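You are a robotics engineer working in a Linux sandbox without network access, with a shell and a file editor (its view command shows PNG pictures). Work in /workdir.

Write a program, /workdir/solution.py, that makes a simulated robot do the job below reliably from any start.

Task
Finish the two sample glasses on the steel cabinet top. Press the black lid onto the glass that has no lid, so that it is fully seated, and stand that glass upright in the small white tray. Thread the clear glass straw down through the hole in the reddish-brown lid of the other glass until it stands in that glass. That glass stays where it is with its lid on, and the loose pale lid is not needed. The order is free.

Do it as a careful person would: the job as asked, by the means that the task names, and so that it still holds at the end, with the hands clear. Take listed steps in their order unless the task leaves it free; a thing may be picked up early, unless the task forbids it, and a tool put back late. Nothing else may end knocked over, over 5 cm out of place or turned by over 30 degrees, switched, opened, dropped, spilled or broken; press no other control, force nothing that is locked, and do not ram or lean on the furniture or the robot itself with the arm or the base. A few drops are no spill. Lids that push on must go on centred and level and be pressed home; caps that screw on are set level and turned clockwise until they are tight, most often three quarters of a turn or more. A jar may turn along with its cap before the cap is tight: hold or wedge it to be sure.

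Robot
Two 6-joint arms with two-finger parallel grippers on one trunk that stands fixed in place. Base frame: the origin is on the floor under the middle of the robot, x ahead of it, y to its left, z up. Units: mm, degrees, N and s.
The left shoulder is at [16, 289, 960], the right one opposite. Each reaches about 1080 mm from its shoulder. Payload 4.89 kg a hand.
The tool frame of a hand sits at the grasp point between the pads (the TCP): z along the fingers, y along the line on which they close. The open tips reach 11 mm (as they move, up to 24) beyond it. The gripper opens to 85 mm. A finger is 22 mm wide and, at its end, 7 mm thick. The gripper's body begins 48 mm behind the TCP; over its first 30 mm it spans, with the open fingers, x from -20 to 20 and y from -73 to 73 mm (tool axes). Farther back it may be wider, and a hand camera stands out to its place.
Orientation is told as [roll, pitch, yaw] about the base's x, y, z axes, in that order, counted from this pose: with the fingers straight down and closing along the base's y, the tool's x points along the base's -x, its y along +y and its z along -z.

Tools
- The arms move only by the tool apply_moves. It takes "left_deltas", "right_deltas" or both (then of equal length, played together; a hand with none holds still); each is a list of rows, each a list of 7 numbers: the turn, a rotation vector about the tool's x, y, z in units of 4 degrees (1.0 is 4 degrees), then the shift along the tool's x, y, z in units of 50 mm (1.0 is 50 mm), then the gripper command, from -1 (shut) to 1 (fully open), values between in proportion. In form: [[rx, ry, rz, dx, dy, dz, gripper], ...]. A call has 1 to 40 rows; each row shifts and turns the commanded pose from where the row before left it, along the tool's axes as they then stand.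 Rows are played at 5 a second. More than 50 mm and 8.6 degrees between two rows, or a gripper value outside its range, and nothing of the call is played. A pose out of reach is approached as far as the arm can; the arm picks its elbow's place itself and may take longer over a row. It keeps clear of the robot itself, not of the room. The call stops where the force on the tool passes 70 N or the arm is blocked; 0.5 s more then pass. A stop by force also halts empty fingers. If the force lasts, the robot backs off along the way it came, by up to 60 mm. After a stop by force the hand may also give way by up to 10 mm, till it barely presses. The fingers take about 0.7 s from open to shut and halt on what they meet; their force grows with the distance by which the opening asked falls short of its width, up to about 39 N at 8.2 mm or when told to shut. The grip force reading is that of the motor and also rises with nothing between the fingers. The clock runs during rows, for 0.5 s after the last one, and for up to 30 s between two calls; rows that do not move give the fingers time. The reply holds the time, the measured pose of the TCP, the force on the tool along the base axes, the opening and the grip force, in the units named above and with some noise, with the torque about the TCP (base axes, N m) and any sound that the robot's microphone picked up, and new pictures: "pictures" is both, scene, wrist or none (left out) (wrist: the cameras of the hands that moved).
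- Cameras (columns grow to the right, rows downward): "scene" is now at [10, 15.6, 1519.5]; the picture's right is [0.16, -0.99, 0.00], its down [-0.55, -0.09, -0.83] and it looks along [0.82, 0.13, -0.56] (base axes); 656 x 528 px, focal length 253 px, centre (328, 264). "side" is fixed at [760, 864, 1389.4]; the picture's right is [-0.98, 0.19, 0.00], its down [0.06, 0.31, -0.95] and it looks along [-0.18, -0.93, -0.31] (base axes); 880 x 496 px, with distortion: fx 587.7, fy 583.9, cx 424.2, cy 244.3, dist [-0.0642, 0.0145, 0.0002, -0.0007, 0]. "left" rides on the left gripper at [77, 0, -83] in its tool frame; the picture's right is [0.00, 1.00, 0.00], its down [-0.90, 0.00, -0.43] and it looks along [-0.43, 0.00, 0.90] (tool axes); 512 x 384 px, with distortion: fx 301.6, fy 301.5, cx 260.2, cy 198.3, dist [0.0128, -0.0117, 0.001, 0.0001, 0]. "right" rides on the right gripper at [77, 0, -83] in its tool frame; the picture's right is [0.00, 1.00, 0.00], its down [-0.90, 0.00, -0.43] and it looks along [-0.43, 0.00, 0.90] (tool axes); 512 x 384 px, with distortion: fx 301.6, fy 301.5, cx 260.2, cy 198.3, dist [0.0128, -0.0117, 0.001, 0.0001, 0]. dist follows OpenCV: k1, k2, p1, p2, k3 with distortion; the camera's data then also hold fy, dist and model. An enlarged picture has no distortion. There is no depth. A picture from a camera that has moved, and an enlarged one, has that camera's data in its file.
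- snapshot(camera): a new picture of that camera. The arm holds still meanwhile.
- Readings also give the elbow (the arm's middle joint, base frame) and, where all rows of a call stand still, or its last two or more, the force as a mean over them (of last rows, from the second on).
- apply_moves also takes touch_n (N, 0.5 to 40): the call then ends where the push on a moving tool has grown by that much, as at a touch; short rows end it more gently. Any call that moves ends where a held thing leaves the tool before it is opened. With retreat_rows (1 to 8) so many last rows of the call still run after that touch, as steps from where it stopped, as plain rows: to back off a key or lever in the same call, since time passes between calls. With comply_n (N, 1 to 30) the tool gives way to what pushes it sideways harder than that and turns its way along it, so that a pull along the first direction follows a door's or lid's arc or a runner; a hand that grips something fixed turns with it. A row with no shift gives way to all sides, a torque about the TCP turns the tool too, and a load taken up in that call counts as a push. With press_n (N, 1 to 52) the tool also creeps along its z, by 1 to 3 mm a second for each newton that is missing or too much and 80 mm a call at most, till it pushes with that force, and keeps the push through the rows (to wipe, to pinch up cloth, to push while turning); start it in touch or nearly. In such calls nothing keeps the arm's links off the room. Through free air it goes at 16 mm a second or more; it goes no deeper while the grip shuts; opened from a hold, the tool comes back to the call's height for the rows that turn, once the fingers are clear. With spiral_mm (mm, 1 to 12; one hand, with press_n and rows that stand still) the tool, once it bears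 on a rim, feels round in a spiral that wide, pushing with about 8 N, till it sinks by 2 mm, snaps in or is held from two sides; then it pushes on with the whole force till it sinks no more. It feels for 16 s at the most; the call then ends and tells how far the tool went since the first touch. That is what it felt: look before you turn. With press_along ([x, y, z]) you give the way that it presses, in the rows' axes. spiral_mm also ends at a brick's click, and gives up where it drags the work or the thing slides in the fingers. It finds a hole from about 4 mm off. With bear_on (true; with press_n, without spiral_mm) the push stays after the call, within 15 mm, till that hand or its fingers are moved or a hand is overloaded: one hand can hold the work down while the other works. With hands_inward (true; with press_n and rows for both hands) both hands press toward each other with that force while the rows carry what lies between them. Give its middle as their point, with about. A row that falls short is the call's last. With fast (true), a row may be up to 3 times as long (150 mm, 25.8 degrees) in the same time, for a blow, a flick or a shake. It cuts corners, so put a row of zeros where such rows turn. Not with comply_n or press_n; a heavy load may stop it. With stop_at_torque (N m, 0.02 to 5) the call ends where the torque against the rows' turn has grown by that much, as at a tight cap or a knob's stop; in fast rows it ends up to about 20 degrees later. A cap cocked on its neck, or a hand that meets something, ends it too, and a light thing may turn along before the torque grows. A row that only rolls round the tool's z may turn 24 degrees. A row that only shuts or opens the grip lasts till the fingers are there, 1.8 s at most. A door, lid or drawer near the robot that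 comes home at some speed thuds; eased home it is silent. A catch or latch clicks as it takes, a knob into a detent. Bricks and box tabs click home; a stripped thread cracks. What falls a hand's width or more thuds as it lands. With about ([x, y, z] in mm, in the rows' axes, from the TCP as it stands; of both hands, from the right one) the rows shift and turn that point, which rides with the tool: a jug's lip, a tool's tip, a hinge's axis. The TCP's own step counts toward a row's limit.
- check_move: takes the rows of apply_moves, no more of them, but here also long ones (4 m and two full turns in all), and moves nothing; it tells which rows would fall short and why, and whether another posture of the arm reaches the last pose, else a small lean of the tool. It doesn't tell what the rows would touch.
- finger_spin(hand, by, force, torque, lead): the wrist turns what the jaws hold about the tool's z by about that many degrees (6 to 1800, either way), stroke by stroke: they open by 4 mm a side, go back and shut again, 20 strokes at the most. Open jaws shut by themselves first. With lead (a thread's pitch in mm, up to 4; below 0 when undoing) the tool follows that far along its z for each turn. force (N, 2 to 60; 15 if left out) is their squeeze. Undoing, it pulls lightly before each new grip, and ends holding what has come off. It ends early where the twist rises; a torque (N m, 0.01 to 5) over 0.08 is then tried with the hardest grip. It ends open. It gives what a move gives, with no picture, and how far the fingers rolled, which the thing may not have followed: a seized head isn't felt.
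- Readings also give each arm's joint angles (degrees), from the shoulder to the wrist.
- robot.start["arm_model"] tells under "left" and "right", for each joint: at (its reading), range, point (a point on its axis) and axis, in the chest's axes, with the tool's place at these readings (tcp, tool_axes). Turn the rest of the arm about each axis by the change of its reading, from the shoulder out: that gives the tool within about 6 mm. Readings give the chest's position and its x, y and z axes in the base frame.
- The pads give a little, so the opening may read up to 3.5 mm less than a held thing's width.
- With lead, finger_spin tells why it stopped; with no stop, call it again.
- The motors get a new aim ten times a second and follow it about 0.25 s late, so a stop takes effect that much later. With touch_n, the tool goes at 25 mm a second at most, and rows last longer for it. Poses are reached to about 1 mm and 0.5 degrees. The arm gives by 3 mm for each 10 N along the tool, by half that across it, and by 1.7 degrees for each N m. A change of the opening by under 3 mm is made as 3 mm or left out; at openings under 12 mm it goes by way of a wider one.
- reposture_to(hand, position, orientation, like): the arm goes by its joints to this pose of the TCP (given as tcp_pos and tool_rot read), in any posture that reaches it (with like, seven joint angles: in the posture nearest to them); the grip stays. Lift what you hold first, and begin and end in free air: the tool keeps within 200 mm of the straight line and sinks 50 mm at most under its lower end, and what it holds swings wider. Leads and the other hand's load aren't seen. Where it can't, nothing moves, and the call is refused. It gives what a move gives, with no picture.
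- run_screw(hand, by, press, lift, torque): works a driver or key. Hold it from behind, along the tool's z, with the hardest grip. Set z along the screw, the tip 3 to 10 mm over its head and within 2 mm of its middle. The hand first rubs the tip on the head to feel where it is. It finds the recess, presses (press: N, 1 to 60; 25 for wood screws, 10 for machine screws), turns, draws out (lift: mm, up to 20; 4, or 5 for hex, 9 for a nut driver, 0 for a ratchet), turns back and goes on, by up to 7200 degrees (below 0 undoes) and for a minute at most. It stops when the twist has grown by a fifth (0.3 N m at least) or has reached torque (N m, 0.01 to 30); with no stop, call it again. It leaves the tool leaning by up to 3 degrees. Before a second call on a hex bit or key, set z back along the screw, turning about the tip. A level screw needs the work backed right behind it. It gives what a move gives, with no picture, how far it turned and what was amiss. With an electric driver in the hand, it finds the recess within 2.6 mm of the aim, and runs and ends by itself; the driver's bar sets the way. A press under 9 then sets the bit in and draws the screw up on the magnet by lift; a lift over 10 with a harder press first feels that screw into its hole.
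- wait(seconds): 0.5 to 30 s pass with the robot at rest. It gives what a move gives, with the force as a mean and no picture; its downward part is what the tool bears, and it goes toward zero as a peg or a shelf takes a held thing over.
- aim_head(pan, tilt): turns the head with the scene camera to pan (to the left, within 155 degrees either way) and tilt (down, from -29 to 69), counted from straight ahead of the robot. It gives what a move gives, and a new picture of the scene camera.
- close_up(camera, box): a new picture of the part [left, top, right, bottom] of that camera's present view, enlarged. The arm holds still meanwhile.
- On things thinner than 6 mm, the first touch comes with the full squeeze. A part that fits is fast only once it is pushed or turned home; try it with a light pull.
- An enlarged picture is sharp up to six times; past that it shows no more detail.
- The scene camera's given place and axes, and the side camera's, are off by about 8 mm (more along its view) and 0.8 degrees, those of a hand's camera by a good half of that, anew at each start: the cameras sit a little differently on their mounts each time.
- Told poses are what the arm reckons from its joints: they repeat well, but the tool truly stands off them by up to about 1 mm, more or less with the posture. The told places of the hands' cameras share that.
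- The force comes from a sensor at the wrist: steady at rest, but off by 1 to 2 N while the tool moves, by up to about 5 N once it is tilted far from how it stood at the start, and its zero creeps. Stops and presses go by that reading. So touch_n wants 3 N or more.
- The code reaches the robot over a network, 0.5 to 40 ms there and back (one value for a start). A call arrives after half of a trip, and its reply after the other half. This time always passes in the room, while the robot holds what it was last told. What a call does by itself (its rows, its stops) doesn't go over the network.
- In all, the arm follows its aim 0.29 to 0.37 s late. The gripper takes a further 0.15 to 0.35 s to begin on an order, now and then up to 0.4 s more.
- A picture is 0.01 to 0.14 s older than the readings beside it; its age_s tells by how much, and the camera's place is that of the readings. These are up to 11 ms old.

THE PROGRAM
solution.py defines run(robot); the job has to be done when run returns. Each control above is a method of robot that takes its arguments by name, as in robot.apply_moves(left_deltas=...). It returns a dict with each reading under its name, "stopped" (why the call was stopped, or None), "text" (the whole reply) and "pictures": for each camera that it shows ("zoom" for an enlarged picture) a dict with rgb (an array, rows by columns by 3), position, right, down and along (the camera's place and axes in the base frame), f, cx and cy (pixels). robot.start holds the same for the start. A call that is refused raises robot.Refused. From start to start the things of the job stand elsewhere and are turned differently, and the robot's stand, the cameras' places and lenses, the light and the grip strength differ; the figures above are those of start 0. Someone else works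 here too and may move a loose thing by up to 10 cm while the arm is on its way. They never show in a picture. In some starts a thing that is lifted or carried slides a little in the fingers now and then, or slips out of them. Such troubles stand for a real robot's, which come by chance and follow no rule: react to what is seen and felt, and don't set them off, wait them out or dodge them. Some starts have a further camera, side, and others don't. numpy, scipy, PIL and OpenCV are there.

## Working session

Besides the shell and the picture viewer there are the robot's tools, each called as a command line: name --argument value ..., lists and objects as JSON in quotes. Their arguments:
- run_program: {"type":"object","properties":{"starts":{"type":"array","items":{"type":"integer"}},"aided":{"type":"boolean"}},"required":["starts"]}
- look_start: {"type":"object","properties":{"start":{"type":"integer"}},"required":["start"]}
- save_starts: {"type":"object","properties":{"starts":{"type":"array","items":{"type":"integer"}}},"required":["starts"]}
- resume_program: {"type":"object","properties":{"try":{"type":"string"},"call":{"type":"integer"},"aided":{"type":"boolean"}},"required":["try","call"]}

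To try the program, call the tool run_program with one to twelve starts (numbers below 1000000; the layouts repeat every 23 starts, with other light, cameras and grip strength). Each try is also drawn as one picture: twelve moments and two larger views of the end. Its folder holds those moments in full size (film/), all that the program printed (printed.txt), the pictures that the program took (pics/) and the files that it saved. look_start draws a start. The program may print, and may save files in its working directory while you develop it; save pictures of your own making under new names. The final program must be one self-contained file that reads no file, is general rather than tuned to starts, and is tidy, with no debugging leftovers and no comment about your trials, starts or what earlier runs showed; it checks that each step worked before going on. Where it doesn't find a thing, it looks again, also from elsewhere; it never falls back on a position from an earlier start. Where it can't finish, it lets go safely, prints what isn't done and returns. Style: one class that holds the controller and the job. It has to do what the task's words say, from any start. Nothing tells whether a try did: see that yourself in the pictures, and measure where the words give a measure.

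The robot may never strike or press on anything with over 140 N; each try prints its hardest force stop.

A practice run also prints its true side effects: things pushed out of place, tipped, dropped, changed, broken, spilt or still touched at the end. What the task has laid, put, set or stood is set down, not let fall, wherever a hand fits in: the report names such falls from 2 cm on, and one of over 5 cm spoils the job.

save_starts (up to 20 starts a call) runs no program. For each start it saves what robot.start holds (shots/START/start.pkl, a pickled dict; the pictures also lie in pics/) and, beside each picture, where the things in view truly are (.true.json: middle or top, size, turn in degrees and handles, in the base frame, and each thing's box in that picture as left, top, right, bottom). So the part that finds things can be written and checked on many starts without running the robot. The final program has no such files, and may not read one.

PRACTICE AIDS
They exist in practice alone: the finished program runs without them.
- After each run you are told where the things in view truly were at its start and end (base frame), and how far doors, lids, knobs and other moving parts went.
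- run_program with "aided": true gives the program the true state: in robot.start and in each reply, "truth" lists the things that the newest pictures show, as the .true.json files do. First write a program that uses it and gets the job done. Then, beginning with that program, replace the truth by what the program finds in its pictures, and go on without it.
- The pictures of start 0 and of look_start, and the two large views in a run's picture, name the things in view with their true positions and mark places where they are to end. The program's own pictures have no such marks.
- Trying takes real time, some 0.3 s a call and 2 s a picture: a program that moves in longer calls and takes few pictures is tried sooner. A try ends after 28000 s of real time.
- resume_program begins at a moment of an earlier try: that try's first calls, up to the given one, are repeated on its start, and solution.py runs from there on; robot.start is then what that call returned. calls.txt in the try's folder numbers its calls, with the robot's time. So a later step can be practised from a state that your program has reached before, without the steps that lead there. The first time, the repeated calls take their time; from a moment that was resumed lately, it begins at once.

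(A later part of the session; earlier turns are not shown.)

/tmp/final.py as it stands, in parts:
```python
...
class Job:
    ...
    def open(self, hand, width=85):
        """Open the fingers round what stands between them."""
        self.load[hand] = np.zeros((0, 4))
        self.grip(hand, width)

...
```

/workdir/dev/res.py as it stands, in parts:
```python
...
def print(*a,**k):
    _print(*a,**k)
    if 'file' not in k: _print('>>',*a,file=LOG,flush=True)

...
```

```bash
cd /workdir && cat > solution.py <<'EOF'
def run(robot):
    for place, turn in (([630, -11, 1230], [0, 0, 0]), ([500, 60, 1130], [0, -35, -25])):
        robot.reposture_to(hand="left", position=place, orientation=turn)
        r = robot.snapshot(camera="left")
        print([t for t in r["truth"] if "lid" in t["name"].split()])
EOF
```

```text
(no output)
```

resume_program --try "137_start139" --call 324 --aided true

```text
start 139: the program ran to its end; ended at 558 s after 4 calls; force stops 0; side effects: none; picture: runs/139_start139/film.png
truly, at the start (base frame, mm): drinking glass middle [501.0, 147.0, 985.0], turned 151.0 degrees; white weighing tray top [655.0, -12.0, 913.0], turned 43.0 degrees; glass straw middle [595.0, -148.0, 915.0], turned 164.0 degrees; dark-lidded drinking glass middle [821.0, -176.0, 985.0], turned -171.0 degrees; black plastic lid middle [495.0, 0.0, 927.0], turned -45.0 degrees; weighing tray middle [655.0, -12.0, 917.0], turned 43.0 degrees
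truly, at the end (base frame, mm): drinking glass middle [658.0, -11.0, 989.0], turned 118.0 degrees; white weighing tray top [655.0, -12.0, 913.0], turned 43.0 degrees; glass straw middle [821.0, -176.0, 1015.0], turned 15.0 degrees; dark-lidded drinking glass middle [821.0, -176.0, 985.0], turned -171.0 degrees; black plastic lid middle [658.0, -12.0, 1071.0], turned 145.0 degrees; weighing tray middle [655.0, -12.0, 917.0], turned 43.0 degrees; top supply cabinet drawer middle [654.0, 124.0, 779.0], slid to 0.0 (shut 0.0, open 475.0); dark bamboo lid middle [821.0, -176.0, 1058.0], turned -171.0 degrees; bamboo lid middle [888.0, -17.0, 919.0], turned -45.0 degrees
truly, parts that move: top supply cabinet drawer slides from 0 (shut) to 475 (open) mm: 0 at the start, 0 to 0 on the way, 0 at the end
[{'name': 'black plastic lid', 'centre': [658.0, -12.0, 1071.0], 'size': [75.0, 75.0, 33.0], 'yaw': 145.0, 'tilt': 0, 'foot_top_z': [1055.0, 1088.0]}, {'name': 'dark bamboo lid', 'centre': [821.0, -176.0, 1058.0], 'size': [70.0, 70.0, 15.0], 'yaw': -171.0, 'tilt': 0, 'foot_top_z': [1050.0, 1065.0]}, {'name': 'bamboo lid', 'centre': [888.0, -17.0, 919.0], 'size': [70.0, 70.0, 15.0], 'yaw': -45.0, 'tilt': 0, 'foot_top_z': [911.0, 926.0]}]
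[{'name': 'black plastic lid', 'centre': [658.0, -12.0, 1071.0], 'size': [75.0, 75.0, 33.0], 'yaw': 145.0, 'tilt': 0, 'foot_top_z': [1055.0, 1088.0]}, {'name': 'dark bamboo lid', 'centre': [821.0, -176.0, 1058.0], 'size': [70.0, 70.0, 15.0], 'yaw': -171.0, 'tilt': 0, 'foot_top_z': [1050.0, 1065.0]}, {'name': 'bamboo lid', 'centre': [888.0, -17.0, 919.0], 'size': [70.0, 70.0, 15.0], 'yaw': -45.0, 'tilt': 0, 'foot_top_z': [911.0, 926.0]}]
```

```bash
cd /workdir && cp dev/solution_v1_24of24.py solution.py && md5sum solution.py && cmp solution.py runs/137_start141/solution.py && echo restored; ls runs/139_start139/pics
```

```text
97c1eae5a53a8a8e5d3d8e28220d4662  solution.py
restored
369_left.json
369_left.png
371_left.json
371_left.png
```

View /workdir/runs/139_start139/pics/371_left.png

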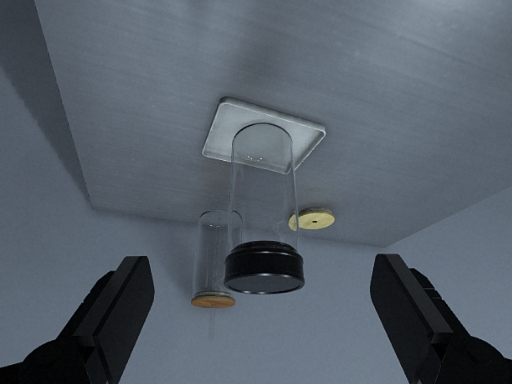

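```bash
cd /workdir && md5sum solution.py && python -c "import ast;ast.parse(open('solution.py').read());print('parses')"
```

```text
97c1eae5a53a8a8e5d3d8e28220d4662  solution.py
parses
```

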